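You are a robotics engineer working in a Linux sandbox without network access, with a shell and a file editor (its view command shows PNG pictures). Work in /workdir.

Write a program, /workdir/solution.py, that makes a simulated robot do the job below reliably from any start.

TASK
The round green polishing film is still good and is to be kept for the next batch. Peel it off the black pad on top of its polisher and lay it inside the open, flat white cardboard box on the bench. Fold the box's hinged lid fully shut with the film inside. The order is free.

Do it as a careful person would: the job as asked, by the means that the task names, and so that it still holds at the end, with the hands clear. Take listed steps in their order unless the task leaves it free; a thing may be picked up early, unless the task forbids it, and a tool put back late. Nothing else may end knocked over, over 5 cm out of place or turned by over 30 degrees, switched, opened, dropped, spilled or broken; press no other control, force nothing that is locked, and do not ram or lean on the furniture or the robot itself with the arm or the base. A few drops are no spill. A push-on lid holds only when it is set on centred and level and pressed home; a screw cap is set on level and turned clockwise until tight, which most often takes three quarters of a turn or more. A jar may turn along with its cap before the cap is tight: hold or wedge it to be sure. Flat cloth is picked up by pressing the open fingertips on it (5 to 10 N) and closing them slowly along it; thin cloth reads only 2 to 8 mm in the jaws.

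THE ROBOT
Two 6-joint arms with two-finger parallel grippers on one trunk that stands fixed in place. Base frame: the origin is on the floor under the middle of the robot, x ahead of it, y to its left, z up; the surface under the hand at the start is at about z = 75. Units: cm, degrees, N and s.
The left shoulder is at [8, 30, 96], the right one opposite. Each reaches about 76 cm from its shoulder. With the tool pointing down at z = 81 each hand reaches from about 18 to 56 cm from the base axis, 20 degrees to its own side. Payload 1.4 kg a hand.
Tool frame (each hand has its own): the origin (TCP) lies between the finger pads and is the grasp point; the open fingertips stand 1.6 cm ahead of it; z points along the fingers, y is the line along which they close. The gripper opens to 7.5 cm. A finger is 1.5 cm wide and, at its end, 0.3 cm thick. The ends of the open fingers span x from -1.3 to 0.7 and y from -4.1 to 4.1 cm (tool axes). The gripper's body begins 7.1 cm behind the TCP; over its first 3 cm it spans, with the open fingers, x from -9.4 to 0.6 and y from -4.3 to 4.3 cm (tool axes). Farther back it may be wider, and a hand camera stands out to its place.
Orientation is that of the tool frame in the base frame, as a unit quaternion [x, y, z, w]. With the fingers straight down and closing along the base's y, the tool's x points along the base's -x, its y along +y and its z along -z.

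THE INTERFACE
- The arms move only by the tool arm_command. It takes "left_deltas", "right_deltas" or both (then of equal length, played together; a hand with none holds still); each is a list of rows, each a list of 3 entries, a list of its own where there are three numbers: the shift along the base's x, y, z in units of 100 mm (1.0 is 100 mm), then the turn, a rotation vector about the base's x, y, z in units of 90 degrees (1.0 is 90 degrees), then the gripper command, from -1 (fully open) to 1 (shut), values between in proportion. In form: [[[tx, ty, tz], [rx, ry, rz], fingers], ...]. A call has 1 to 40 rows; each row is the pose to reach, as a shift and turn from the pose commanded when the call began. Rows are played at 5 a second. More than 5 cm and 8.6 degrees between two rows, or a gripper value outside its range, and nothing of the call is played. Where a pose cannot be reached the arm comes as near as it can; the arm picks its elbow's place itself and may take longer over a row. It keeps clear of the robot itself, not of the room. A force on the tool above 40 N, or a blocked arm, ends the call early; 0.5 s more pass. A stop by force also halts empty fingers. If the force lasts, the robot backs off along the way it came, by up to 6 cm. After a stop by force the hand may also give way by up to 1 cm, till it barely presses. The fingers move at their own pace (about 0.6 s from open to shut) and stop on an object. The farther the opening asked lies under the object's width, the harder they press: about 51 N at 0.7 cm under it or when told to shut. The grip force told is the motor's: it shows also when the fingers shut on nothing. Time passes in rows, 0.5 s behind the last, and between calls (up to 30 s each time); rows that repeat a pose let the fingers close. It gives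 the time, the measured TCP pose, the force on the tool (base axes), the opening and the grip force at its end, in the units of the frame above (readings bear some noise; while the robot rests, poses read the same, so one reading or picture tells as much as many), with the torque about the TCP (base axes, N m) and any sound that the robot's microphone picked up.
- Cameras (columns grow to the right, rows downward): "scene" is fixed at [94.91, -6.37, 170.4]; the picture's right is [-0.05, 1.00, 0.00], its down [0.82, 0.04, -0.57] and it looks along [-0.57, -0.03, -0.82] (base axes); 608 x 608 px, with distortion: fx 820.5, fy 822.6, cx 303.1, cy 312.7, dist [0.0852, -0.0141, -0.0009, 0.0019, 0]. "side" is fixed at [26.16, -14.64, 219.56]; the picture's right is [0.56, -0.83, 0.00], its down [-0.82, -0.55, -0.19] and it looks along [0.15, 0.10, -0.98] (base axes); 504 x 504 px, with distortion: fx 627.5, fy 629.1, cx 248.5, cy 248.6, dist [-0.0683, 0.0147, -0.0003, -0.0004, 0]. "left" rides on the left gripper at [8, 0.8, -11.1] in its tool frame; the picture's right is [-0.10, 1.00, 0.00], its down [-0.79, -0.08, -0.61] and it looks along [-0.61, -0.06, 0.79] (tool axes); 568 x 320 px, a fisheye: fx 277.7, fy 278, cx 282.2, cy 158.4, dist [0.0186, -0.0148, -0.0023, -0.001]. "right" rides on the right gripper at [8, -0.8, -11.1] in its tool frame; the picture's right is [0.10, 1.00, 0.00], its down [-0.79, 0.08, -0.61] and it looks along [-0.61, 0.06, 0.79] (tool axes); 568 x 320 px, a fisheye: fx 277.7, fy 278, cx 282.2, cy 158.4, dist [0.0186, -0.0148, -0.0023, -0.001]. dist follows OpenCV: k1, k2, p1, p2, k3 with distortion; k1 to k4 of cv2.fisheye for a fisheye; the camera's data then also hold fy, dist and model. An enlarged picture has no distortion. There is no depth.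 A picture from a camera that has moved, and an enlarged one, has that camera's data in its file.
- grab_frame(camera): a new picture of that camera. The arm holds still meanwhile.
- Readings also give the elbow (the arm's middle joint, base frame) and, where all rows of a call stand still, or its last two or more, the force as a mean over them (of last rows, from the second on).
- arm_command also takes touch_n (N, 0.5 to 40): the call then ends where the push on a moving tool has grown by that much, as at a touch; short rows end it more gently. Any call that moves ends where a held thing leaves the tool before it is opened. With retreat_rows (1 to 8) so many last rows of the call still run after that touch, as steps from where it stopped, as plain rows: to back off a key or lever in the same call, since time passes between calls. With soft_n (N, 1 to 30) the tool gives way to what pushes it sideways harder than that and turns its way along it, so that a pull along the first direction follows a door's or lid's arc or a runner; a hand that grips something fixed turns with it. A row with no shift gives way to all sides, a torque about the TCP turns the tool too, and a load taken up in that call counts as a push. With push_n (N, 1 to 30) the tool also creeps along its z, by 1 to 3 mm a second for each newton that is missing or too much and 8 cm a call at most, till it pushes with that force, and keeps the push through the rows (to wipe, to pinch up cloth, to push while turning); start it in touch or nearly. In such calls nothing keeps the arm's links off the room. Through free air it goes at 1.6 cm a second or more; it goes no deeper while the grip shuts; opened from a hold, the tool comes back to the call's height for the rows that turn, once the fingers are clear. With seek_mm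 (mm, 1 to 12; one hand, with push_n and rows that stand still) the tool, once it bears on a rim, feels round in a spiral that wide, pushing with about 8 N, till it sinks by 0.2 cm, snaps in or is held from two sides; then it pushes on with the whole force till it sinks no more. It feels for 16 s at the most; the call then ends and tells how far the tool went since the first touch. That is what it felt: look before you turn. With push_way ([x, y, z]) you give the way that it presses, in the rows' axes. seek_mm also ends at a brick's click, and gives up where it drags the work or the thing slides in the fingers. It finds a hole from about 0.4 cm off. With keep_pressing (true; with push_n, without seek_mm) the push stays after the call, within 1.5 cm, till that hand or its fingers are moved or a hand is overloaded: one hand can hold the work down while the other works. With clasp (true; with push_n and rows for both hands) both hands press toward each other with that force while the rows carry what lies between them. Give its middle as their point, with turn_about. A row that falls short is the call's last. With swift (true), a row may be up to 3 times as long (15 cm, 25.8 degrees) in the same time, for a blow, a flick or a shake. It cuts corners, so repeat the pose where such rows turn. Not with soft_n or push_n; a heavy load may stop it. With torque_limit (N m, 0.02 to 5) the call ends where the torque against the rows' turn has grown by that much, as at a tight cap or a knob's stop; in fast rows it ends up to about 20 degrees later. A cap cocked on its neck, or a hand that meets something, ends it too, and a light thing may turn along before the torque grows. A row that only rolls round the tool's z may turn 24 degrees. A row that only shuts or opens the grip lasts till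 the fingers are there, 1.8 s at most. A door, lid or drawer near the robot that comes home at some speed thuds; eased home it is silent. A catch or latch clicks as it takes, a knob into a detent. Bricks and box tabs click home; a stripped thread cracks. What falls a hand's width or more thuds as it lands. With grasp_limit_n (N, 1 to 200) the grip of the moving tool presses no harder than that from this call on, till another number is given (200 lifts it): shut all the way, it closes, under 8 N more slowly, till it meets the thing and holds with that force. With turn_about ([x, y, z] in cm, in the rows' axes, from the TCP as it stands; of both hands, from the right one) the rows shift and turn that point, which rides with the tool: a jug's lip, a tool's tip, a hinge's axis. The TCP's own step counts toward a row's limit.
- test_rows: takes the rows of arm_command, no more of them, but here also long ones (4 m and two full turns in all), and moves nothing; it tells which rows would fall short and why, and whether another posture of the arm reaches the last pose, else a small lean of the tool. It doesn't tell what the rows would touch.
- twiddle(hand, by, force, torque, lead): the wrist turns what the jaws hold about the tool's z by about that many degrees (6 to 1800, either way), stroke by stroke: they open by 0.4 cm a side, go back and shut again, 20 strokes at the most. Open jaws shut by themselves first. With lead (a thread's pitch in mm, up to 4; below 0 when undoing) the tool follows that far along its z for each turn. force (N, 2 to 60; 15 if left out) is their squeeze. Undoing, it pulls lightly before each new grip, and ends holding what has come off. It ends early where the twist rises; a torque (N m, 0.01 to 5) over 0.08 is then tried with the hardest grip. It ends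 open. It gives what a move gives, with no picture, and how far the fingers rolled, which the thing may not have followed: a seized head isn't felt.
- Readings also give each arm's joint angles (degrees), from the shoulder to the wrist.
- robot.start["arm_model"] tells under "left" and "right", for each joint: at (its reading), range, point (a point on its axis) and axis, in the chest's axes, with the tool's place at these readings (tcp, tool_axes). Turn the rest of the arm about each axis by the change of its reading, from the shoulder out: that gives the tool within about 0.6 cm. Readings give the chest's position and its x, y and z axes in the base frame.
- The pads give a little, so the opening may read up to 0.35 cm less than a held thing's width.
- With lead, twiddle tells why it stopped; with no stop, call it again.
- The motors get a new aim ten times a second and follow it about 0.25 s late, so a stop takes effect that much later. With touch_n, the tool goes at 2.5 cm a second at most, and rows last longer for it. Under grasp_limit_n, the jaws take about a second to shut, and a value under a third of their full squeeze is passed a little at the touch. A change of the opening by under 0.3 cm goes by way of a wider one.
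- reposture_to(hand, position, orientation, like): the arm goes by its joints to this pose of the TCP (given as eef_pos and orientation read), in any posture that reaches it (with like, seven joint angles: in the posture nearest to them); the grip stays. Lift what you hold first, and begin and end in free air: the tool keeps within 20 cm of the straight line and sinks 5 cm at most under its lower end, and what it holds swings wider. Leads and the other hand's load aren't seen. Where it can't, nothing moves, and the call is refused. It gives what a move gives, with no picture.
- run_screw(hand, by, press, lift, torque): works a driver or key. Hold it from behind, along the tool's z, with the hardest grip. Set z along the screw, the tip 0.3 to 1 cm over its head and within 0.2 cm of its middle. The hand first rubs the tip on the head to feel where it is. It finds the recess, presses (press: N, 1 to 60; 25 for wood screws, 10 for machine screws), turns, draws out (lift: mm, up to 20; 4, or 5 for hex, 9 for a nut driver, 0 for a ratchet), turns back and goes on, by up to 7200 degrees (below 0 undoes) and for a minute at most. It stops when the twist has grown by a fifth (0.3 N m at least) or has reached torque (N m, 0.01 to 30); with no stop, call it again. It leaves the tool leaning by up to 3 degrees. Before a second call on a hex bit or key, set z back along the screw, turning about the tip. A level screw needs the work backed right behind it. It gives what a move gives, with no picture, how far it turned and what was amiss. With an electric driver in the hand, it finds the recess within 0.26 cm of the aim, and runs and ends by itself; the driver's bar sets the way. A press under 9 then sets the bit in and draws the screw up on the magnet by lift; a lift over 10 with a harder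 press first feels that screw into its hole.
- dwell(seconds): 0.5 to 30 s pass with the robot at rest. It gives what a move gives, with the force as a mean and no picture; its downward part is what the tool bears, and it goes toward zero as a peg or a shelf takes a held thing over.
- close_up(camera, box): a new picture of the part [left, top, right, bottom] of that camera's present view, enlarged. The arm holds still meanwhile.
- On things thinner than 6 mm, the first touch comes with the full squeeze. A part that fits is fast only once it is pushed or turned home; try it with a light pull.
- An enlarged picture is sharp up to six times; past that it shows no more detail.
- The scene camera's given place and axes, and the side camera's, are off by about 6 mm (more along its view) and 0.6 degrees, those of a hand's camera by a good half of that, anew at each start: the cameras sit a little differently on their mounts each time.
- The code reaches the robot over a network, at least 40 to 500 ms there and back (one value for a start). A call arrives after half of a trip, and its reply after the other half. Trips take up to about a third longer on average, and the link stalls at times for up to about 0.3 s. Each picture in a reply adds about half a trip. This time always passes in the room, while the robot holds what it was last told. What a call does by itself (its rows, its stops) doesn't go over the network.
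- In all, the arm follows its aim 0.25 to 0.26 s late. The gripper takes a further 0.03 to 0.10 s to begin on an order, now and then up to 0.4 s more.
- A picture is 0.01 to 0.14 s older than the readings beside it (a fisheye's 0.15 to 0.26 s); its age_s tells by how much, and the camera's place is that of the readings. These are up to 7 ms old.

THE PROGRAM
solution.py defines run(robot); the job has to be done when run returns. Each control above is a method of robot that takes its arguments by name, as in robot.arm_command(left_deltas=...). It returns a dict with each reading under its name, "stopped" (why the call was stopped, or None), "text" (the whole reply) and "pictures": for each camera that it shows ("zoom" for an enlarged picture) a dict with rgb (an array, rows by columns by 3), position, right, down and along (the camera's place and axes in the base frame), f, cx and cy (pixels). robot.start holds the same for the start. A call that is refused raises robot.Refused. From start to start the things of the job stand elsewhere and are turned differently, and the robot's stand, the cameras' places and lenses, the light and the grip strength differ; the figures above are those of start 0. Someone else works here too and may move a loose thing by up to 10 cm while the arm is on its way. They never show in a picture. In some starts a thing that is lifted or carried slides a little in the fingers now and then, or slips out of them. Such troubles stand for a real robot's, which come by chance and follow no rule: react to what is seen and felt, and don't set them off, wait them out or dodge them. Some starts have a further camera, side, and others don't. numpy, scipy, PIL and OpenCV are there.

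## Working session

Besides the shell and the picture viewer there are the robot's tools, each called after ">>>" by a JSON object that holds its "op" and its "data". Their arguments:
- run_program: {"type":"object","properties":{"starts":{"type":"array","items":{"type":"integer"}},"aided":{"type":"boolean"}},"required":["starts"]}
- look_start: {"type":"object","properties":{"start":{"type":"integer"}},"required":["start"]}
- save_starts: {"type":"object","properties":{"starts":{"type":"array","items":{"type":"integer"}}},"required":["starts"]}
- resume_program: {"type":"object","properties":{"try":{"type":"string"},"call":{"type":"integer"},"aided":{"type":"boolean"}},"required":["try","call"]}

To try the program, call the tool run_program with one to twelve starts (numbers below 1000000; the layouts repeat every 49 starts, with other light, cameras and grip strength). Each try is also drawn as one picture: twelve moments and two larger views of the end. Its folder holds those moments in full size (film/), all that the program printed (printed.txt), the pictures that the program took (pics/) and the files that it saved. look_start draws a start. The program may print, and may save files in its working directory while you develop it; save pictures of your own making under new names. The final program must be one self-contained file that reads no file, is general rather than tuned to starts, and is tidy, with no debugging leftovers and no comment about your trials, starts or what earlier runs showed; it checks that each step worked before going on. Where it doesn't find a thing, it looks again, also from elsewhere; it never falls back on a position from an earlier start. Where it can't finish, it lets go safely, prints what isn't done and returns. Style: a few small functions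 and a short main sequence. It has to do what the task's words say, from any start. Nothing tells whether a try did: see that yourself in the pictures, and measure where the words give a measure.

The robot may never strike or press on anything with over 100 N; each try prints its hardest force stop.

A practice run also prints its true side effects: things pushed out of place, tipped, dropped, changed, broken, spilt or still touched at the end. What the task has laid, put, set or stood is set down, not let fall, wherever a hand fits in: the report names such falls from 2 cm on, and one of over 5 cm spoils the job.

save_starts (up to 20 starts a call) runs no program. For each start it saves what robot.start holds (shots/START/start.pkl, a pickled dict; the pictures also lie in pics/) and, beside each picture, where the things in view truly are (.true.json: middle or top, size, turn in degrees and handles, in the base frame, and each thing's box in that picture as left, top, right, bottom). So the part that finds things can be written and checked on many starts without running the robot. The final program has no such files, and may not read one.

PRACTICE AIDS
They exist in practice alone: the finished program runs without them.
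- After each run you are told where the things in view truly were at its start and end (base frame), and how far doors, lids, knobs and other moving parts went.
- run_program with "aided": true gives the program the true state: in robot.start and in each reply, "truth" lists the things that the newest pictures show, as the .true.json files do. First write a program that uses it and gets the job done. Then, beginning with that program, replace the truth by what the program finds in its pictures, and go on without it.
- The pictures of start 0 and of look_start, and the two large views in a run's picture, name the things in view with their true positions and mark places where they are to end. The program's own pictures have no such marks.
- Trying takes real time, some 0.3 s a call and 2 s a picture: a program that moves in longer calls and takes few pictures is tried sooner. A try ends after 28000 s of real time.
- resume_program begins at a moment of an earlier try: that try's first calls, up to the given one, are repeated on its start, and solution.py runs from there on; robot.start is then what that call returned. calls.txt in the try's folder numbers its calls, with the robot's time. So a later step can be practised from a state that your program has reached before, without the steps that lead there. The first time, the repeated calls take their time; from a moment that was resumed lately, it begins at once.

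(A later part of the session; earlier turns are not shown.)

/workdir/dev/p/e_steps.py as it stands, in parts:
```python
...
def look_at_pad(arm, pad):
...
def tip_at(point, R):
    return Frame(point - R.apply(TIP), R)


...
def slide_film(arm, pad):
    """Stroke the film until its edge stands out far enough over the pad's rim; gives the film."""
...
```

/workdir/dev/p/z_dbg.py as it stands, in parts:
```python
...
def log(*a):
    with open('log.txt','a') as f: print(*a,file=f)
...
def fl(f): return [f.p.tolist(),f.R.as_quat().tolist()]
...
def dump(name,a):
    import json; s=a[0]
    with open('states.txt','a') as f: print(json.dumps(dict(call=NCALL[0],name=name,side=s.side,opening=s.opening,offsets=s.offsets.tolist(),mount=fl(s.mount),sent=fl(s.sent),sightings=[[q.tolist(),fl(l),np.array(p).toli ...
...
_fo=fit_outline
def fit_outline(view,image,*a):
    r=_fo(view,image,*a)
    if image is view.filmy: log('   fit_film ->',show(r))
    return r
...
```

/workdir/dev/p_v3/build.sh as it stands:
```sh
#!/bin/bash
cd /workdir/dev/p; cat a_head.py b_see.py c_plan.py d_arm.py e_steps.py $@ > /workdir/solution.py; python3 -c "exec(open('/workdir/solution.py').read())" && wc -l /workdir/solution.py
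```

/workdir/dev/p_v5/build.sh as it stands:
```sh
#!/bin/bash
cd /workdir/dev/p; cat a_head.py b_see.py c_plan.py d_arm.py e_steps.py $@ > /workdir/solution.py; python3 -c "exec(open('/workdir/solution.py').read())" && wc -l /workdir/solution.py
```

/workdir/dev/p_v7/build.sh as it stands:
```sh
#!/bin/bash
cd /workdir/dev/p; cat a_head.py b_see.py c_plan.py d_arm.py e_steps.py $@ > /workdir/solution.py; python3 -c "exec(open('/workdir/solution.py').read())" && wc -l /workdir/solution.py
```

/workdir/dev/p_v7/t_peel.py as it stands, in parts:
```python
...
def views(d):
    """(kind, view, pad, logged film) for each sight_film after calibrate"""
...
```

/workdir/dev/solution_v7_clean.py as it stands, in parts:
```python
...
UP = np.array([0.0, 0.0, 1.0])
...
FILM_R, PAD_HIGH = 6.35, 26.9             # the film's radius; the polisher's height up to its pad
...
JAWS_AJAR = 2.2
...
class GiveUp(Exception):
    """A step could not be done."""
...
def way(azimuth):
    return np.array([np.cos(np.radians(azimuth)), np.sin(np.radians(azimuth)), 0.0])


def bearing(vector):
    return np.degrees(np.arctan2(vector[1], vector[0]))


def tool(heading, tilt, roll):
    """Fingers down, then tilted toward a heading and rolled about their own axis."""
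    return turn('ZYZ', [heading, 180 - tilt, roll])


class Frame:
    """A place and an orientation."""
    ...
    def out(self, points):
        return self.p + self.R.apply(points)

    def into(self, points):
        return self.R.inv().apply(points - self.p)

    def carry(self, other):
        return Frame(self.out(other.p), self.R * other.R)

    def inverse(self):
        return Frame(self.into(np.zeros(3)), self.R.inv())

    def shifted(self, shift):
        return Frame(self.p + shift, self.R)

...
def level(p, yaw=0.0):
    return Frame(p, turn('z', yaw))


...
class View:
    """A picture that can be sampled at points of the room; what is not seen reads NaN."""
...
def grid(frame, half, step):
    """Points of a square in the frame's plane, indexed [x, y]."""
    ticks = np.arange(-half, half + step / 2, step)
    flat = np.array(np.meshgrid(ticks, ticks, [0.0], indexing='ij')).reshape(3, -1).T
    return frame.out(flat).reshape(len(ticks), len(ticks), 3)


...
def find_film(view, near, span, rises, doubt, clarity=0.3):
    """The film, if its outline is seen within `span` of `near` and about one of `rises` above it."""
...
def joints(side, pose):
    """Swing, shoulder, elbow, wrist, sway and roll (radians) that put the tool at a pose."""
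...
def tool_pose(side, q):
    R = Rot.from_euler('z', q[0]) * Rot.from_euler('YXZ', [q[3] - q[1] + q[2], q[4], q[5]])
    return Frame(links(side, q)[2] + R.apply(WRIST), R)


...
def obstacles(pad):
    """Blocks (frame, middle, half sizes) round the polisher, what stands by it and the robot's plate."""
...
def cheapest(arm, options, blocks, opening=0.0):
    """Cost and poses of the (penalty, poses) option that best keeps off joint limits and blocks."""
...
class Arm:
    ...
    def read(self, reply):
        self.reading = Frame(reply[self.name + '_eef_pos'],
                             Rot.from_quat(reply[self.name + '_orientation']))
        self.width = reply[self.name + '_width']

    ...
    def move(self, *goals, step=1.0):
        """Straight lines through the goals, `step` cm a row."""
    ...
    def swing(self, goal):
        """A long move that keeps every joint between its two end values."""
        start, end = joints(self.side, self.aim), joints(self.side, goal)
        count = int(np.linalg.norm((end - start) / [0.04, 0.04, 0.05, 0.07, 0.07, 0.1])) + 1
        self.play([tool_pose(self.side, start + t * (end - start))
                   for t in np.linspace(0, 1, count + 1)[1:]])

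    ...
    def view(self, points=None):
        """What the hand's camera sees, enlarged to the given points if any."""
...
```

```bash
cd /workdir; python3 - <<'E'
import glob,re,numpy as np
def vec(s): return np.array([float(x) for x in re.findall(r'-?\d+\.?\d*',s)][:3])
for f in sorted(glob.glob('runs/0[4-7]*/log.txt')):
    L=open(f).read().split('\n')
    for i,l in enumerate(L):
        if 'slide_film -> <' in l and i+8<len(L):
            far=vec(l.split('<')[1]); ch=L[i+1]
            if 'heading' not in ch: continue
            h=float(ch.split('heading')[1].split()[0]); t=ch.split('tilt')[1].split()[0]; q=ch.split('q ')[1]
            ff=[x for x in L[i+2:i+9] if 'fit_film' in x]
            if not ff: continue
            near=vec(ff[0].split('<')[1]); d=near-far; u=np.array([np.cos(np.radians(h)),np.sin(np.radians(h)),0]); v=np.array([-u[1],u[0],0])
            s=int(f.split('start')[1].split('/')[0])
            print(f.split('/')[1],'L%d'%(s%49),'t'+t,'roll',re.findall(r'-?\d+',q)[-1],'deep %.2f side %.2f up %.2f'%(d@u,d@v,d[2]),ff[0].split('>')[2].strip())
E
```

```text
040_start108 L10 t72 roll 46 deep -0.28 side 0.09 up -0.87 clear 0.65 [0.74 0.4  0.75 0.72]
040_start111 L13 t72 roll 81 deep 0.21 side -0.42 up -0.22 clear 0.57 [0.27 0.49 0.76 0.75]
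040_start114 L16 t66 roll -62 deep 0.39 side -0.23 up -0.27 clear 0.62 [0.67 0.64 0.46 0.68]
040_start115 L17 t78 roll -80 deep -0.13 side 0.01 up -0.04 clear 0.69 [0.69 0.69 0.67 0.7 ]
040_start117 L19 t72 roll 65 deep -0.04 side 0.46 up 0.01 clear 0.49 [0.62 0.03 0.63 0.68]
040_start120 L22 t72 roll -68 deep -0.09 side 0.06 up -0.07 clear 0.72 [0.72 0.71 0.73 0.72]
040_start121 L23 t72 roll 79 deep -0.10 side -0.25 up -0.25 clear 0.52 [0.38 0.56 0.5  0.64]
040_start122 L24 t66 roll 114 deep 0.70 side 1.72 up -1.06 clear 0.45 [0.03 0.43 0.68 0.64]
040_start122 L24 t66 roll 113 deep 1.07 side 1.58 up -1.31 clear 0.46 [0.04 0.43 0.69 0.68]
040_start122 L24 t66 roll 115 deep 2.66 side 0.29 up -2.02 clear 0.41 [0.04 0.17 0.74 0.7 ]
040_start142 L44 t72 roll 105 deep 0.29 side -0.13 up 0.30 clear 0.66 [0.46 0.67 0.77 0.76]
040_start144 L46 t66 roll -70 deep -0.20 side -0.11 up -0.04 clear 0.48 [0.7  0.69 0.23 0.31]
040_start145 L47 t72 roll 74 deep -0.06 side 0.07 up -0.03 clear 0.76 [0.78 0.68 0.79 0.79]
040_start163 L16 t66 roll -62 deep 0.42 side -0.40 up -0.33 clear 0.60 [0.68 0.64 0.41 0.67]
045_start164 L17 t72 roll -85 deep -0.07 side -0.13 up -0.29 clear 0.55 [0.73 0.71 0.49 0.29]
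045_start166 L19 t72 roll 66 deep -0.04 side 0.31 up -0.03 clear 0.56 [0.69 0.21 0.65 0.7 ]
045_start169 L22 t72 roll -69 deep -0.23 side 0.05 up -0.29 clear 0.73 [0.72 0.72 0.75 0.72]
045_start171 L24 t66 roll -73 deep 0.00 side 0.31 up -0.31 clear 0.64 [0.75 0.7  0.38 0.74]
046_start171 L24 t66 roll -78 deep 0.82 side -0.04 up -0.17 clear 0.74 [0.76 0.78 0.63 0.79]
046_start171 L24 t66 roll -77 deep 0.83 side -0.06 up -0.07 clear 0.72 [0.74 0.76 0.6  0.78]
046_start171 L24 t66 roll -78 deep 0.79 side -0.08 up -0.09 clear 0.77 [0.74 0.77 0.77 0.78]
046_start171 L24 t66 roll -76 deep 0.79 side -0.04 up -0.17 clear 0.77 [0.76 0.77 0.78 0.78]
046_start175 L28 t72 roll 76 deep -0.29 side -0.00 up -0.13 clear 0.71 [0.75 0.62 0.73 0.75]
046_start177 L30 t66 roll -78 deep -0.17 side 0.07 up -0.06 clear 0.53 [0.78 0.36 0.62 0.37]
046_start193 L46 t66 roll -63 deep 0.01 side -0.39 up 0.23 clear 0.64 [0.74 0.72 0.43 0.65]
047_start171 L24 t66 roll -63 deep 0.66 side -0.02 up -0.40 clear 0.66 [0.7  0.58 0.63 0.73]
047_start181 L34 t72 roll -85 deep 0.09 side 0.21 up -0.11 clear 0.70 [0.73 0.62 0.73 0.73]
047_start212 L16 t66 roll -66 deep 0.82 side -0.13 up -0.52 clear 0.59 [0.67 0.66 0.32 0.71]
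048_start2010 L1 t72 roll 78 deep -0.13 side 0.15 up -0.10 clear 0.73 [0.77 0.64 0.75 0.76]
048_start2013 L4 t72 roll -80 deep 0.10 side -0.20 up -0.05 clear 0.70 [0.75 0.72 0.62 0.73]
048_start2017 L8 t72 roll -80 deep 0.22 side -0.05 up 0.11 clear 0.75 [0.76 0.73 0.74 0.76]
048_start2021 L12 t72 roll -78 deep 0.19 side -0.25 up 0.03 clear 0.74 [0.74 0.73 0.74 0.75]
048_start2025 L16 t66 roll -71 deep 0.49 side -0.15 up -0.36 clear 0.60 [0.72 0.7  0.33 0.66]
048_start2028 L19 t72 roll 57 deep 0.29 side 0.58 up -0.10 clear 0.56 [0.67 0.22 0.65 0.68]
048_start2033 L24 t66 roll -64 deep 0.44 side 0.32 up -0.62 clear 0.70 [0.71 0.68 0.7  0.71]
048_start2038 L29 t66 roll -74 deep 0.00 side 0.09 up -0.01 clear 0.62 [0.67 0.38 0.72 0.72]
048_start2044 L35 t66 roll -79 deep 0.20 side -0.22 up -0.01 clear 0.63 [0.73 0.38 0.75 0.65]
048_start2050 L41 t72 roll 80 deep -0.11 side -0.01 up -0.06 clear 0.65 [0.6  0.55 0.72 0.74]
048_start2055 L46 t66 roll -60 deep -0.51 side -0.57 up 0.08 clear 0.62 [0.75 0.73 0.31 0.7 ]
056_start2010 L1 t72 roll 79 deep -0.02 side 0.06 up -0.17 clear 0.65 [0.55 0.58 0.74 0.75]
062_start2010 L1 t66 roll 76 deep 0.03 side 0.15 up -0.10 clear 0.62 [0.55 0.6  0.6  0.71]
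062_start2025 L16 t66 roll -68 deep 0.41 side -0.15 up -0.40 clear 0.59 [0.69 0.62 0.37 0.68]
062_start2028 L19 t72 roll 57 deep 0.23 side 0.54 up -0.04 clear 0.56 [0.67 0.24 0.64 0.67]
063_start3000 L11 t78 roll -82 deep 0.16 side -0.27 up -0.02 clear 0.74 [0.76 0.76 0.67 0.76]
063_start3004 L15 t72 roll -77 deep 0.14 side 0.05 up 0.02 clear 0.66 [0.73 0.64 0.62 0.67]
063_start3008 L19 t72 roll 57 deep 0.42 side 0.24 up 0.22 clear 0.59 [0.64 0.44 0.63 0.64]
063_start3012 L23 t72 roll 78 deep -0.10 side -0.25 up -0.20 clear 0.46 [0.32 0.6  0.36 0.57]
063_start3016 L27 t72 roll 78 deep 0.09 side -0.11 up 0.00 clear 0.55 [0.48 0.62 0.46 0.66]
063_start3020 L31 t72 roll -78 deep -0.04 side -0.26 up -0.04 clear 0.76 [0.76 0.74 0.77 0.76]
063_start3024 L35 t72 roll -78 deep 0.09 side -0.29 up 0.01 clear 0.69 [0.75 0.74 0.72 0.55]
063_start3028 L39 t72 roll 111 deep 0.50 side 0.01 up -0.02 clear 0.70 [0.61 0.67 0.77 0.77]
063_start3032 L43 t72 roll 80 deep 0.30 side -0.08 up -0.10 clear 0.66 [0.59 0.58 0.73 0.75]
063_start3036 L47 t66 roll 70 deep 0.02 side -0.07 up 0.10 clear 0.63 [0.63 0.69 0.42 0.78]
063_start3040 L2 t72 roll -78 deep -0.04 side -0.16 up -0.06 clear 0.77 [0.77 0.76 0.77 0.78]
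063_start3044 L6 t72 roll -86 deep -0.19 side -0.38 up 0.26 clear 0.55 [0.78 0.54 0.64 0.23]
065_start4018 L0 t72 roll -81 deep 0.16 side 0.20 up -0.02 clear 0.71 [0.75 0.75 0.73 0.6 ]
065_start4026 L8 t72 roll -78 deep 0.50 side -0.38 up 0.07 clear 0.68 [0.76 0.74 0.72 0.5 ]
071_start5047 L0 t72 roll -84 deep 0.37 side -0.02 up -0.21 clear 0.58 [0.74 0.7  0.6  0.27]
071_start5052 L5 t72 roll 79 deep -0.20 side -0.30 up -0.14 clear 0.61 [0.5  0.59 0.69 0.66]
071_start5054 L7 t72 roll 74 deep 0.41 side 0.22 up 0.03 clear 0.66 [0.71 0.62 0.61 0.69]
071_start5056 L9 t72 roll -80 deep -0.08 side -0.19 up -0.04 clear 0.67 [0.7  0.66 0.63 0.7 ]
071_start5057 L10 t72 roll 40 deep -0.38 side 0.16 up -0.74 clear 0.74 [0.75 0.72 0.75 0.73]
071_start5062 L15 t72 roll -80 deep 0.17 side 0.12 up 0.01 clear 0.65 [0.72 0.71 0.62 0.57]
071_start5063 L16 t66 roll -70 deep 0.26 side -0.26 up -0.40 clear 0.59 [0.7  0.66 0.34 0.65]
071_start5066 L19 t72 roll 61 deep 0.29 side 0.43 up 0.09 clear 0.65 [0.73 0.38 0.73 0.74]
071_start5069 L22 t72 roll -75 deep -0.00 side -0.01 up -0.13 clear 0.59 [0.64 0.62 0.4  0.69]
071_start5071 L24 t66 roll -67 deep 0.72 side -0.28 up -0.60 clear 0.66 [0.71 0.71 0.52 0.72]
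071_start5079 L32 t72 roll 84 deep 0.20 side 0.18 up 0.02 clear 0.62 [0.49 0.54 0.73 0.73]
071_start5093 L46 t78 roll 66 deep 0.12 side 0.05 up -0.26 clear 0.70 [0.73 0.61 0.74 0.72]
072_start5161 L16 t66 roll -68 deep 0.41 side -0.33 up -0.35 clear 0.55 [0.69 0.65 0.26 0.59]
072_start5164 L19 t72 roll 61 deep -0.00 side 0.19 up 0.03 clear 0.64 [0.67 0.55 0.66 0.67]
072_start5169 L24 t66 roll -80 deep -0.28 side -0.86 up 0.09 clear 0.44 [0.73 0.58 0.04 0.39]
072_start5191 L46 t66 roll -65 deep -0.21 side -0.37 up 0.02 clear 0.62 [0.76 0.75 0.35 0.63]
072_start5210 L16 t66 roll -68 deep 0.36 side -0.18 up -0.16 clear 0.54 [0.63 0.57 0.33 0.63]
072_start5240 L46 t78 roll 67 deep 0.20 side 0.01 up 0.03 clear 0.73 [0.75 0.64 0.77 0.76]
073_start5169 L24 t66 roll -65 deep 0.91 side -0.06 up -0.53 clear 0.58 [0.64 0.57 0.44 0.68]
```

```bash
cd /workdir/dev/p; cat > t_near.py <<'E'
import json,glob,sys,re,os,pickle
from PIL import Image
for f in 'a_head b_see c_plan d_arm e_steps'.split(): exec(open('/workdir/dev/p/%s.py'%f).read())
np.set_printoptions(precision=2,suppress=True,linewidth=200)
def unfl(x): return Frame(x[0],Rot.from_quat(x[1]))
def load(p):
    j=json.load(open(p+'.json')); j['rgb']=np.array(Image.open(p+'.png').convert('RGB')); return j
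def camframe(j): return Frame(j['position'],Rot.from_matrix(np.array([j['right'],j['down'],j['along']]).T))
def vec(s): return np.array([float(x) for x in re.findall(r'-?\d+\.?\d*',s)][:3])
def cam_in_tool(side):
    A=np.array([[-0.10*side,1,0],[-0.79,-0.08*side,-0.61],[-0.61,-0.06*side,0.79]])
    S=pickle.load(open(sorted(glob.glob('/workdir/shots/*/start.pkl'))[0],'rb')); n='left' if side>0 else 'right'
    return Frame(S[n+'_eef_pos'],Rot.from_quat(S[n+'_orientation'])).inverse().carry(camframe(S['pictures'][n]))
CT={s:cam_in_tool(s) for s in (1,-1)}
def case(run):
    """first pinch of a run: near view, far estimate, heading"""
    L=open(run+'/log.txt').read().split('\n')
    i=[k for k,l in enumerate(L) if 'slide_film -> <' in l][0]; far=vec(L[i].split('<')[1]); h=float(L[i+1].split('heading')[1].split()[0])
    nz=sum(1 for l in L[:i] if re.search(r'sight_film ->|fit_box ->',l))
    st=[json.loads(l) for l in open(run+'/states.txt')]; st=[s for s in st if s['name']=='slide_film'][0]
    pics=sorted(p[:-4] for p in glob.glob(run+'/pics/*.png')); zs=[k for k,p in enumerate(pics) if p.endswith('zoom')]
    k=zs[nz]; side=st['side']; rd=camframe(load(pics[k-1])).carry(CT[side].inverse())
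    pose=tool_pose(side,joints(side,rd)+np.array(st['offsets'])); err=pose.carry(unfl(st['mount'])).carry(rd.inverse())
    used=vec([x for x in L[i+2:i+9] if 'fit_film' in x][0].split('<')[1])
    return View(load(pics[k]),err),far,h,used,pose
normals=np.array([way(a) for a in range(0,360,6)])
def fit(v,p,d): return fit_outline(v,v.filmy,level(p),FILM_R*normals,np.cross(UP,normals)*.3,d,False)
if __name__=='__main__':
  for run in sys.argv[1:]:
    v,far,h,used,pose=case('/workdir/runs/'+run); F=level(far,h)
    print(run,'used',F.into(used))
    f=find_film(v,level(far),2,np.linspace(-2,2,13),2/3); print(' again',F.into(f.p))
    for d in (.3,.67,1.2):
      for init in ([0,0,0],[.8,0,-.4],[-.8,0,.4]):
        f,c=fit(v,F.out(init),d); print('  doubt',d,'init',init,F.into(f.p),'tilt',np.degrees(f.R.apply(UP)[:2]),'clear %.3f'%c.mean(), 'edge', F.into(f.out(FILM_R*normals))[np.argmin(F.into(f.out(FILM_R*normals))[:,0])])
E
python3 t_near.py 072_start5169 071_start5071
```

```text
072_start5169 used [-0.28 -0.86  0.09]
 again [-0.29 -0.87  0.1 ]
  doubt 0.3 init [0, 0, 0] [ 0.33 -0.41 -0.14] tilt [-1.78  0.12] clear 0.450 edge [-6.02 -0.41 -0.33]
  doubt 0.3 init [0.8, 0, -0.4] [ 0.45 -0.34 -0.19] tilt [-1.97  0.19] clear 0.460 edge [-5.9  -0.35 -0.41]
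  doubt 0.3 init [-0.8, 0, 0.4] [-0.23 -0.81  0.08] tilt [-1.41 -0.44] clear 0.433 edge [-6.58 -0.8  -0.05]
  doubt 0.67 init [0, 0, 0] [ 0.4  -0.37 -0.18] tilt [-2.03  0.11] clear 0.458 edge [-5.95 -0.38 -0.39]
  doubt 0.67 init [0.8, 0, -0.4] [ 0.53 -0.3  -0.24] tilt [-2.22  0.19] clear 0.457 edge [-5.81 -0.29 -0.48]
  doubt 0.67 init [-0.8, 0, 0.4] [-0.04 -0.7  -0.01] tilt [-1.88 -0.61] clear 0.450 edge [-6.39 -0.7  -0.19]
  doubt 1.2 init [0, 0, 0] [ 0.49 -0.33 -0.22] tilt [-2.21  0.13] clear 0.459 edge [-5.86 -0.3  -0.46]
  doubt 1.2 init [0.8, 0, -0.4] [ 1.73  0.55 -0.75] tilt [-3.29  1.3 ] clear 0.503 edge [-4.61  0.39 -1.14]
  doubt 1.2 init [-0.8, 0, 0.4] [ 0.37 -0.4  -0.16] tilt [-2.06  0.12] clear 0.468 edge [-5.97 -0.4  -0.39]
071_start5071 used [ 0.72 -0.28 -0.6 ]
 again [ 0.72 -0.29 -0.59]
  doubt 0.3 init [0, 0, 0] [ 0.68 -0.3  -0.57] tilt [-0.04  0.34] clear 0.661 edge [-5.66 -0.63 -0.59]
  doubt 0.3 init [0.8, 0, -0.4] [ 0.72 -0.28 -0.59] tilt [-0.06  0.38] clear 0.663 edge [-5.62  0.04 -0.62]
  doubt 0.3 init [-0.8, 0, 0.4] [ 0.64 -0.32 -0.55] tilt [0.08 0.34] clear 0.656 edge [-5.71 -0.64 -0.56]
  doubt 0.67 init [0, 0, 0] [ 0.69 -0.29 -0.58] tilt [-0.04  0.38] clear 0.662 edge [-5.65  0.01 -0.61]
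  doubt 0.67 init [0.8, 0, -0.4] [ 0.7  -0.29 -0.58] tilt [-0.04  0.37] clear 0.663 edge [-5.64  0.03 -0.61]
  doubt 0.67 init [-0.8, 0, 0.4] [ 0.7  -0.29 -0.58] tilt [-0.05  0.34] clear 0.663 edge [-5.65  0.01 -0.61]
  doubt 1.2 init [0, 0, 0] [ 0.72 -0.29 -0.59] tilt [-0.06  0.38] clear 0.663 edge [-5.62  0.03 -0.62]
  doubt 1.2 init [0.8, 0, -0.4] [ 0.7  -0.29 -0.58] tilt [-0.03  0.35] clear 0.662 edge [-5.65 -0.58 -0.6 ]
  doubt 1.2 init [-0.8, 0, 0.4] [ 0.72 -0.28 -0.59] tilt [-0.1   0.39] clear 0.664 edge [-5.62 -0.01 -0.63]
```

```bash
cd /workdir/dev/p
cat > x_looks.py <<'E'
SHOTS=[]
import pickle
def peel_film(arm,pad):
    film=slide_film(arm,pad); inward=bearing(pad.p-film.p); data=[]
    for skew,roll in product(range(-30,31,15),(90,-90)):
        options=[]
        for tilt in (66,72,78):
            ahead=way(inward+skew); pinch=tip_at(film.p-4.9*ahead+.15*UP,tool(inward+skew,tilt,roll*arm.side))
            options.append((abs(tilt-72)/12,[pinch.shifted(up*UP-back*ahead) for up,back in ((10,8),(4,4.5),(0,3),(0,0))]))
        cost,poses=cheapest(arm,options,obstacles(pad),JAWS_AJAR)
        if poses is None or cost>6.5: continue
        clear,near,before,pinch=poses; F=level(film.p,inward+skew); row=[]; views=[]
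        arm.swing(clear)
        for p in (clear,near):
            arm.move(p); v=arm.view(grid(level(film.p),9,9)); f=find_film(v,level(film.p),2,np.linspace(-2,2,13),2/3,0.1)
            normals=np.array([way(a) for a in range(0,360,6)])
            g,c=_fo(v,v.filmy,f,FILM_R*normals,np.cross(UP,normals)*.3,.3,False)
            row+=[F.into(f.p),'%.2f'%c.mean()]; views.append((v.picture,v.eye,v.axes))
        log('LOOKS skew %d roll %d cost %.1f'%(skew,roll,cost+abs(skew)/30+(roll<0)),*row,'diff',row[2]-row[0]); data.append((skew,roll,cost,fl(F),views))
        arm.move(clear); look_at_pad(arm,pad)
    pickle.dump(data,open('looks.pkl','wb'))
    raise GiveUp('end of experiment')
E
./build.sh z_dbg.py x_looks.py
```

```text
1057 /workdir/solution.py
```

>>> {"op": "run_program", "data": {"starts": [5169,5161,5164,5168,5155], "aided": true}}

```text
start 5169: the program ran to its end; ended at 245 s after 120 calls; force stops 0; side effects: none; picture: runs/074_start5169/film.png
truly, at the start (base frame, cm): polishing film middle [76.9, 17.6, 101.9]; lapping film box middle [53.5, -1.3, 75.7], turned -167.0 degrees; film box lid middle [55.9, -12.1, 82.3], turned to 125.0 degrees (shut 0.0, open 125.0); bottle cap middle [52.8, 19.8, 90.2], turned -25.0 degrees; water bottle middle [52.8, 19.8, 82.8], turned -25.0 degrees; masking tape roll middle [47.4, 29.5, 76.0], turned -15.0 degrees; rubber polishing pad middle [60.2, 38.5, 81.5], turned -48.0 degrees; rubber polishing pad middle [60.5, 38.1, 81.5], turned -48.0 degrees; rubber polishing pad middle [60.9, 37.7, 81.5], turned -48.0 degrees; rubber polishing pad middle [61.3, 37.3, 81.5], turned -48.0 degrees; rubber polishing pad middle [61.7, 36.9, 81.5], turned -48.0 degrees; start key middle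 [34.8, 36.4, 87.0], slid to -0.0 (shut 0.0, open 0.1); mains switch middle [35.4, 33.1, 78.5], turned to 12.0 degrees (shut -12.0, open 12.0); clear plastic tub middle [63.6, 34.6, 78.7], turned -48.0 degrees; clear key middle [33.2, 38.0, 87.0], slid to -0.0 (shut 0.0, open 0.1); clear plastic bag middle [67.5, 30.6, 82.4]
truly, at the end (base frame, cm): polishing film middle [73.4, 21.0, 101.9]; lapping film box middle [53.5, -1.3, 75.7], turned -167.0 degrees; film box lid middle [55.9, -12.1, 82.3], turned to 125.0 degrees (shut 0.0, open 125.0); front left clamp lever middle [62.1, 17.7, 104.3], turned to 0.0 degrees (shut 0.0, open 115.0); back left clamp lever middle [76.0, 31.3, 104.3], turned to 0.0 degrees (shut 0.0, open 115.0); rubber polishing pad middle [76.9, 17.6, 101.6], turned -45.0 degrees; platen middle [76.9, 17.6, 100.8], turned to -0.0 degrees (shut 0.0, open 360.0); front right clamp lever middle [40.5, 36.9, 104.3], turned to 112.0 degrees (shut 0.0, open 115.0); front right clamp lever middle [77.6, 2.8, 104.3], turned to 0.0 degrees (shut 0.0, open 115.0); bottle cap middle [52.8, 19.8, 90.2], turned -25.0 degrees; mode key middle [61.8, 10.4, 87.0], slid to -0.0 (shut 0.0, open 0.1); back right clamp lever middle [55.6, 52.2, 104.3], turned to 115.0 degrees (shut 0.0, open 115.0); back right clamp lever middle [90.7, 15.5, 104.3], turned to 0.0 degrees (shut 0.0, open 115.0); up key middle [63.3, 8.8, 87.0], slid to -0.0 (shut 0.0, open 0.1); down key middle [64.9, 7.2, 87.0], slid to -0.0 (shut 0.0, open 0.1); second fibre polisher middle [74.8, 15.1, 91.2], turned -46.0 degrees
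truly, parts that move: film box lid turns from 0 (shut) to 125 (open) degrees: 125 at the start, 125 to 125 on the way, 125 at the end; start key slides from 0 (shut) to 1 (open) mm: -0 at the start, -0 to -0 on the way, -0 at the end; mains switch turns from -12 (shut) to 12 (open) degrees: 12 at the start, 12 to 12 on the way, 12 at the end; clear key slides from 0 (shut) to 1 (open) mm: -0 at the start, -0 to -0 on the way, -0 at the end; front right clamp lever turns from 0 (shut) to 115 (open) degrees: 112 at the start, 0 to 112 on the way, 112 at the end; jog key slides from 0 (shut) to 1 (open) mm: -0 at the start, -0 to -0 on the way, -0 at the end; down key slides from 0 (shut) to 1 (open) mm: -0 at the start, -0 to -0 on the way, -0 at the end; front left clamp lever turns from 0 (shut) to 115 (open) degrees: 115 at the start, 0 to 115 on the way, 0 at the end
Not done: the film is not in the box and the lid is not shut (end of experiment).

start 5161: the program ran to its end; ended at 180 s after 86 calls; force stops 0; side effects: none; picture: runs/074_start5161/film.png
truly, at the start (base frame, cm): polishing film middle [76.9, 24.6, 101.9]; lapping film box middle [54.0, 3.7, 75.7], turned 141.0 degrees; film box lid middle [47.0, -4.9, 82.3], turned to 125.0 degrees (shut 0.0, open 125.0); bottle cap middle [52.8, 26.9, 90.2], turned -25.0 degrees; start key middle [34.8, 43.5, 87.0], slid to -0.0 (shut 0.0, open 0.1); mains switch middle [35.4, 40.2, 78.5], turned to 12.0 degrees (shut -12.0, open 12.0); water bottle middle [52.8, 26.9, 82.8], turned -25.0 degrees; masking tape roll middle [47.4, 36.6, 76.0], turned -15.0 degrees; clear key middle [33.2, 45.1, 87.0], slid to -0.0 (shut 0.0, open 0.1); jog key middle [31.6, 46.7, 87.0], slid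 to -0.0 (shut 0.0, open 0.1); down key middle [30.1, 48.3, 87.0], slid to -0.0 (shut 0.0, open 0.1); front right clamp lever middle [40.5, 43.9, 104.3], turned to 112.0 degrees (shut 0.0, open 115.0); up key middle [28.5, 49.8, 87.0], slid to -0.0 (shut 0.0, open 0.1); mode key middle [26.9, 51.4, 87.0], slid to -0.0 (shut 0.0, open 0.1); mode key middle [61.8, 17.5, 87.0], slid to -0.0 (shut 0.0, open 0.1); short-tailed cable coil middle [17.7, 35.1, 76.1], turned -45.0 degrees
truly, at the end (base frame, cm): polishing film middle [73.6, 28.1, 101.9]; lapping film box middle [54.0, 3.7, 75.7], turned 141.0 degrees; film box lid middle [47.0, -4.9, 82.3], turned to 125.0 degrees (shut 0.0, open 125.0); front left clamp lever middle [62.1, 24.8, 104.3], turned to 0.0 degrees (shut 0.0, open 115.0); rubber polishing pad middle [76.9, 24.7, 101.6], turned -45.0 degrees; back left clamp lever middle [76.0, 38.3, 104.3], turned to 0.0 degrees (shut 0.0, open 115.0); platen middle [76.9, 24.6, 100.8], turned to -0.1 degrees (shut 0.0, open 360.0); front right clamp lever middle [77.6, 9.9, 104.3], turned to -0.0 degrees (shut 0.0, open 115.0); bottle cap middle [52.8, 26.9, 90.2], turned -25.0 degrees; front right clamp lever middle [40.5, 43.9, 104.3], turned to 112.0 degrees (shut 0.0, open 115.0); mode key middle [61.8, 17.5, 87.0], slid to -0.0 (shut 0.0, open 0.1); up key middle [63.3, 15.9, 87.0], slid to -0.0 (shut 0.0, open 0.1); back right clamp lever middle [90.7, 22.6, 104.3], turned to 0.0 degrees (shut 0.0, open 115.0); down key middle [64.9, 14.3, 87.0], slid to -0.0 (shut 0.0, open 0.1); jog key middle [66.5, 12.7, 87.0], slid to -0.0 (shut 0.0, open 0.1); second fibre polisher middle [74.8, 22.2, 91.2], turned -46.0 degrees
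truly, parts that move: film box lid turns from 0 (shut) to 125 (open) degrees: 125 at the start, 125 to 125 on the way, 125 at the end; start key slides from 0 (shut) to 1 (open) mm: -0 at the start, -0 to -0 on the way, -0 at the end; mains switch turns from -12 (shut) to 12 (open) degrees: 12 at the start, 12 to 12 on the way, 12 at the end; clear key slides from 0 (shut) to 1 (open) mm: -0 at the start, -0 to -0 on the way, -0 at the end; jog key slides from 0 (shut) to 1 (open) mm: -0 at the start, -0 to -0 on the way, -0 at the end; down key slides from 0 (shut) to 1 (open) mm: -0 at the start, -0 to -0 on the way, -0 at the end; front right clamp lever turns from 0 (shut) to 115 (open) degrees: 112 at the start, 0 to 112 on the way, -0 at the end; up key slides from 0 (shut) to 1 (open) mm: -0 at the start, -0 to -0 on the way, -0 at the end
Not done: the film is not in the box and the lid is not shut (end of experiment).

start 5164: the program ran to its end; ended at 186 s after 77 calls; force stops 0; side effects: none; picture: runs/074_start5164/film.png
truly, at the start (base frame, cm): polishing film middle [74.1, -27.4, 101.9]; lapping film box middle [58.7, -1.4, 75.7], turned 33.0 degrees; film box lid middle [52.6, 7.8, 82.3], turned to 125.0 degrees (shut 0.0, open 125.0); waste water tub middle [37.1, -35.0, 80.0], turned -135.0 degrees; mains switch middle [55.6, -20.6, 78.5], turned to 12.0 degrees (shut -12.0, open 12.0); start key middle [59.0, -20.1, 87.0], slid to -0.0 (shut 0.0, open 0.1); clear key middle [60.6, -18.5, 87.0], slid to -0.0 (shut 0.0, open 0.1); bottle cap middle [39.2, -54.1, 90.2], turned -115.0 degrees; water bottle middle [39.2, -54.1, 82.8], turned -115.0 degrees; front right clamp lever middle [59.4, -28.1, 104.3],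 turned to 0.0 degrees (shut 0.0, open 115.0); lint-free wipe middle [53.8, -47.1, 75.1]; jog key middle [62.2, -17.0, 87.0], slid to -0.0 (shut 0.0, open 0.1); down key middle [63.8, -15.4, 87.0], slid to -0.0 (shut 0.0, open 0.1); up key middle [65.4, -13.8, 87.0], slid to -0.0 (shut 0.0, open 0.1); mode key middle [67.0, -12.3, 87.0], slid to -0.0 (shut 0.0, open 0.1); second fibre polisher middle [71.7, -25.3, 91.2], turned -136.0 degrees
truly, at the end (base frame, cm): polishing film middle [70.9, -30.1, 101.9]; lapping film box middle [58.7, -1.4, 75.7], turned 33.0 degrees; film box lid middle [52.6, 7.8, 82.3], turned to 125.0 degrees (shut 0.0, open 125.0); front right clamp lever middle [59.4, -28.1, 104.3], turned to 0.0 degrees (shut 0.0, open 115.0); rubber polishing pad middle [74.1, -27.4, 101.6], turned -135.0 degrees; back right clamp lever middle [72.1, -41.2, 104.3], turned to 0.0 degrees (shut 0.0, open 115.0); platen middle [74.1, -27.4, 100.8], turned to 0.0 degrees (shut 0.0, open 360.0); platen crank middle [73.4, -27.1, 100.0], turned to -0.0 degrees (shut 0.0, open 360.0); front left clamp lever middle [74.3, -12.6, 104.3], turned to 0.0 degrees (shut 0.0, open 115.0); start key middle [59.0, -20.1, 87.0], slid to -0.0 (shut 0.0, open 0.1); clear key middle [60.6, -18.5, 87.0], slid to -0.0 (shut 0.0, open 0.1); back left clamp lever middle [87.8, -26.5, 104.3], turned to 0.0 degrees (shut 0.0, open 115.0); jog key middle [62.2, -17.0, 87.0], slid to -0.0 (shut 0.0, open 0.1); down key middle [63.8, -15.4, 87.0], slid to -0.0 (shut 0.0, open 0.1); second fibre polisher middle [71.7, -25.3, 91.2], turned -136.0 degrees; up key middle [65.4, -13.8, 87.0], slid to -0.0 (shut 0.0, open 0.1)
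truly, parts that move: film box lid turns from 0 (shut) to 125 (open) degrees: 125 at the start, 125 to 125 on the way, 125 at the end; mains switch turns from -12 (shut) to 12 (open) degrees: 12 at the start, 12 to 12 on the way, 12 at the end; start key slides from 0 (shut) to 1 (open) mm: -0 at the start, -0 to -0 on the way, -0 at the end; clear key slides from 0 (shut) to 1 (open) mm: -0 at the start, -0 to -0 on the way, -0 at the end; front right clamp lever turns from 0 (shut) to 115 (open) degrees: 0 at the start, 0 to 0 on the way, 0 at the end; jog key slides from 0 (shut) to 1 (open) mm: -0 at the start, -0 to -0 on the way, -0 at the end; down key slides from 0 (shut) to 1 (open) mm: -0 at the start, -0 to -0 on the way, -0 at the end; up key slides from 0 (shut) to 1 (open) mm: -0 at the start, -0 to -0 on the way, -0 at the end
Not done: the film is not in the box and the lid is not shut (end of experiment).

start 5168: the program ran to its end; ended at 153 s after 83 calls; force stops 0; side effects: none; picture: runs/074_start5168/film.png
truly, at the start (base frame, cm): polishing film middle [66.8, 3.1, 101.9]; lapping film box middle [38.9, -3.7, 75.7], turned -165.0 degrees; film box lid middle [41.8, -14.4, 82.3], turned to 125.0 degrees (shut 0.0, open 125.0); waste water tub middle [46.0, -28.5, 80.0], turned -90.0 degrees; bottle cap middle [51.3, 21.7, 90.2], turned -70.0 degrees; water bottle middle [51.3, 21.7, 82.8], turned -70.0 degrees; mains switch middle [48.4, 43.4, 78.5], turned to 12.0 degrees (shut -12.0, open 12.0); start key middle [50.4, 46.2, 87.0], slid to -0.0 (shut 0.0, open 0.1); masking tape roll middle [54.4, 32.3, 76.0], turned -60.0 degrees; clear key middle [50.4, 48.4, 87.0], slid to -0.0 (shut 0.0, open 0.1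); jog key middle [50.4, 50.6, 87.0], slid to -0.0 (shut 0.0, open 0.1); bottle cap middle [61.0, -40.5, 90.2], turned -70.0 degrees; mode key middle [51.1, 8.7, 87.0], slid to -0.0 (shut 0.0, open 0.1); water bottle middle [61.0, -40.5, 82.8], turned -70.0 degrees; front right clamp lever middle [54.7, 42.4, 104.3], turned to 112.0 degrees (shut 0.0, open 115.0); down key middle [50.4, 52.9, 87.0], slid to -0.0 (shut 0.0, open 0.1)
truly, at the end (base frame, cm): polishing film middle [62.2, 3.9, 101.9]; lapping film box middle [38.9, -3.7, 75.7], turned -165.0 degrees; film box lid middle [41.8, -14.4, 82.3], turned to 125.0 degrees (shut 0.0, open 125.0); front left clamp lever middle [56.4, 13.6, 104.3], turned to 0.0 degrees (shut 0.0, open 115.0); front right clamp lever middle [56.9, -7.9, 104.3], turned to 0.0 degrees (shut 0.0, open 115.0); rubber polishing pad middle [66.8, 3.1, 101.6], turned -90.0 degrees; platen middle [66.8, 3.1, 100.8], turned to -0.0 degrees (shut 0.0, open 360.0); back left clamp lever middle [75.8, 13.4, 104.3], turned to 0.0 degrees (shut 0.0, open 115.0); bottle cap middle [51.3, 21.7, 90.2], turned -70.0 degrees; mode key middle [51.1, 8.7, 87.0], slid to -0.0 (shut 0.0, open 0.1); up key middle [51.0, 6.5, 87.0], slid to -0.0 (shut 0.0, open 0.1); down key middle [51.0, 4.2, 87.0], slid to -0.0 (shut 0.0, open 0.1); jog key middle [51.0, 2.0, 87.0], slid to -0.0 (shut 0.0, open 0.1); back right clamp lever middle [75.1, -8.1, 104.3], turned to 0.0 degrees (shut 0.0, open 115.0); clear key middle [50.9, -0.3, 87.0], slid to -0.0 (shut 0.0, open 0.1); start key middle [50.9, -2.5, 87.0], slid to -0.0 (shut 0.0, open 0.1)
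truly, parts that move: film box lid turns from 0 (shut) to 125 (open) degrees: 125 at the start, 125 to 125 on the way, 125 at the end; mains switch turns from -12 (shut) to 12 (open) degrees: 12 at the start, 12 to 12 on the way, 12 at the end; start key slides from 0 (shut) to 1 (open) mm: -0 at the start, -0 to -0 on the way, -0 at the end; clear key slides from 0 (shut) to 1 (open) mm: -0 at the start, -0 to -0 on the way, -0 at the end; jog key slides from 0 (shut) to 1 (open) mm: -0 at the start, -0 to -0 on the way, -0 at the end; mode key slides from 0 (shut) to 1 (open) mm: -0 at the start, -0 to -0 on the way, -0 at the end; front right clamp lever turns from 0 (shut) to 115 (open) degrees: 112 at the start, 0 to 112 on the way, 0 at the end; down key slides from 0 (shut) to 1 (open) mm: -0 at the start, -0 to -0 on the way, -0 at the end
Not done: the film is not in the box and the lid is not shut (end of experiment).

start 5155: the program ran to its end; ended at 128 s after 62 calls; force stops 0; side effects: none; picture: runs/074_start5155/film.png
truly, at the start (base frame, cm): polishing film middle [62.8, 31.7, 101.9]; lapping film box middle [43.6, 10.4, 75.7], turned -163.0 degrees; film box lid middle [46.8, -0.2, 82.3], turned to 125.0 degrees (shut 0.0, open 125.0); mode key middle [47.6, 24.6, 87.0], slid to -0.0 (shut 0.0, open 0.1); up key middle [49.2, 23.0, 87.0], slid to -0.0 (shut 0.0, open 0.1); bottle cap middle [38.6, 33.9, 90.2], turned -25.0 degrees; down key middle [50.8, 21.4, 87.0], slid to -0.0 (shut 0.0, open 0.1); jog key middle [52.3, 19.8, 87.0], slid to -0.0 (shut 0.0, open 0.1); water bottle middle [38.6, 33.9, 82.8], turned -25.0 degrees; clear key middle [53.9, 18.2, 87.0], slid to -0.0 (shut 0.0, open 0.1); start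 key middle [55.5, 16.6, 87.0], slid to -0.0 (shut 0.0, open 0.1); front left clamp lever middle [48.0, 31.8, 104.3], turned to 0.0 degrees (shut 0.0, open 115.0); mains switch middle [56.0, 13.2, 78.5], turned to 12.0 degrees (shut -12.0, open 12.0); second fibre polisher middle [60.7, 29.3, 91.2], turned -46.0 degrees; masking tape roll middle [33.2, 43.6, 76.0], turned -15.0 degrees; clear plastic bag middle [53.3, 44.8, 82.4]
truly, at the end (base frame, cm): polishing film middle [59.5, 28.9, 101.9]; lapping film box middle [43.6, 10.4, 75.7], turned -163.0 degrees; film box lid middle [46.8, -0.2, 82.3], turned to 125.0 degrees (shut 0.0, open 125.0); front left clamp lever middle [48.0, 31.8, 104.3], turned to 0.0 degrees (shut 0.0, open 115.0); rubber polishing pad middle [62.7, 31.7, 101.6], turned -45.0 degrees; platen middle [62.8, 31.7, 100.8], turned to -0.0 degrees (shut 0.0, open 360.0); back left clamp lever middle [61.8, 45.4, 104.3], turned to 0.0 degrees (shut 0.0, open 115.0); front right clamp lever middle [63.5, 17.0, 104.3], turned to 0.0 degrees (shut 0.0, open 115.0); bottle cap middle [38.6, 33.9, 90.2], turned -25.0 degrees; front right clamp lever middle [26.4, 51.0, 104.3], turned to 112.0 degrees (shut 0.0, open 115.0); mode key middle [47.6, 24.6, 87.0], slid to -0.0 (shut 0.0, open 0.1); up key middle [49.2, 23.0, 87.0], slid to -0.0 (shut 0.0, open 0.1); down key middle [50.8, 21.4, 87.0], slid to -0.0 (shut 0.0, open 0.1); back right clamp lever middle [76.5, 29.7, 104.3], turned to 0.0 degrees (shut 0.0, open 115.0); jog key middle [52.3, 19.8, 87.0], slid to -0.0 (shut 0.0, open 0.1); clear key middle [53.9, 18.2, 87.0], slid to -0.0 (shut 0.0, open 0.1)
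truly, parts that move: film box lid turns from 0 (shut) to 125 (open) degrees: 125 at the start, 125 to 125 on the way, 125 at the end; mode key slides from 0 (shut) to 1 (open) mm: -0 at the start, -0 to -0 on the way, -0 at the end; up key slides from 0 (shut) to 1 (open) mm: -0 at the start, -0 to -0 on the way, -0 at the end; down key slides from 0 (shut) to 1 (open) mm: -0 at the start, -0 to -0 on the way, -0 at the end; jog key slides from 0 (shut) to 1 (open) mm: -0 at the start, -0 to -0 on the way, -0 at the end; clear key slides from 0 (shut) to 1 (open) mm: -0 at the start, -0 to -0 on the way, -0 at the end; start key slides from 0 (shut) to 1 (open) mm: -0 at the start, -0 to -0 on the way, -0 at the end; front left clamp lever turns from 0 (shut) to 115 (open) degrees: 0 at the start, 0 to 0 on the way, 0 at the end
Not done: the film is not in the box and the lid is not shut (end of experiment).
```

```bash
cd /workdir; for d in runs/074*; do echo $d; grep LOOKS $d/log.txt; done
```

```text
runs/074_start5155
LOOKS skew -15 roll 90 cost 4.1 [-0.45 -0.25 -0.29] 0.62 [-0.07 -0.09 -0.4 ] 0.45 diff [ 0.37  0.17 -0.12]
LOOKS skew 0 roll 90 cost 2.9 [-0.62 -0.04 -0.77] 0.72 [-0.23  0.17 -0.7 ] 0.62 diff [0.39 0.21 0.07]
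runs/074_start5161
LOOKS skew 15 roll -90 cost 5.6 [ 0.15 -0.16 -0.43] 0.52 [ 0.41 -0.27 -0.39] 0.55 diff [ 0.26 -0.11  0.04]
LOOKS skew 30 roll -90 cost 7.7 [ 0.33 -0.1  -0.29] 0.50 [ 0.89  0.07 -0.56] 0.45 diff [ 0.56  0.17 -0.27]
runs/074_start5164
LOOKS skew -15 roll -90 cost 4.9 [-0.07 -0.3   0.13] 0.58 [-0.15  0.19  0.1 ] 0.47 diff [-0.08  0.48 -0.03]
LOOKS skew 0 roll -90 cost 3.7 [-0.19 -0.17  0.04] 0.69 [-0.04  0.16 -0.01] 0.66 diff [ 0.14  0.33 -0.05]
runs/074_start5168
LOOKS skew -15 roll 90 cost 5.0 [ 0.04 -0.04  0.17] 0.67 [ 0.06 -0.23  0.01] 0.57 diff [ 0.02 -0.18 -0.16]
LOOKS skew 0 roll 90 cost 2.7 [-0.06 -0.37  0.02] 0.59 [ 0.18 -0.36 -0.2 ] 0.53 diff [ 0.24  0.02 -0.23]
LOOKS skew 15 roll 90 cost 4.3 [-0.43 -0.24 -0.18] 0.71 [-0.32 -0.05 -0.21] 0.67 diff [ 0.1   0.19 -0.02]
LOOKS skew 15 roll -90 cost 5.4 [-0.23 -0.15 -0.02] 0.63 [-0.2   0.03 -0.13] 0.67 diff [ 0.02  0.19 -0.12]
runs/074_start5169
LOOKS skew 0 roll -90 cost 5.1 [ 0.49  0.25 -0.66] 0.63 [ 0.82 -0.04 -0.59] 0.66 diff [ 0.33 -0.29  0.08]
LOOKS skew 15 roll -90 cost 5.6 [ 0.59  0.35 -0.44] 0.63 [ 0.78 -0.01 -0.44] 0.63 diff [ 0.19 -0.35  0.  ]
LOOKS skew 30 roll -90 cost 6.9 [ 0.63  0.35 -0.22] 0.58 [ 0.68 -0.03 -0.25] 0.46 diff [ 0.06 -0.38 -0.04]
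```

```bash
cd /workdir; ls runs/073_start5169/pics | grep png | tr '\n' ' '; python3 - <<'E'
from PIL import Image
import glob
p=sorted(glob.glob('runs/073_start5169/pics/*.png'))
k=[i for i,f in enumerate(p) if f.endswith('zoom.png')][6]
sel=p[k+3:k+7]; print(sel)
out=Image.new('RGB',(1400,900))
for j,f in enumerate(sel):
    i=Image.open(f).convert('RGB')
    if 'left' in f: i=i.crop((184,20,404,220)).resize((495,450),Image.LANCZOS)
    else: i=i.resize((450,450))
    out.paste(i,((j%2)*500,(j//2)*450))
out.crop((0,0,1000,900)).save('dev/v.png')
E
```

```text
000_left.png 000_right.png 000_scene.png 000_side.png 010_side.png 011_left.png 014_left.png 016_left.png 019_left.png 020_left.png 021_zoom.png 026_left.png 027_zoom.png 028_left.png 030_left.png 031_zoom.png 044_left.png 048_left.png 049_zoom.png 063_left.png 068_left.png 069_zoom.png 084_left.png 088_left.png 089_zoom.png 093_left.png 094_zoom.png 101_left.png 102_zoom.png 104_left.png 105_zoom.png 109_left.png 110_zoom.png 116_left.png 117_left.png 118_zoom.png 123_left.png 124_zoom.png 129_left.png 130_zoom.png 135_left.png 136_zoom.png 139_left.png 140_zoom.png 149_left.png 150_zoom.png 156_right.png 158_right.png 160_right.png 163_right.png 164_zoom.png 178_right.png 179_zoom.png ['runs/073_start5169/pics/104_left.png', 'runs/073_start5169/pics/105_zoom.png', 'runs/073_start5169/pics/109_left.png', 'runs/073_start5169/pics/110_zoom.png']
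```

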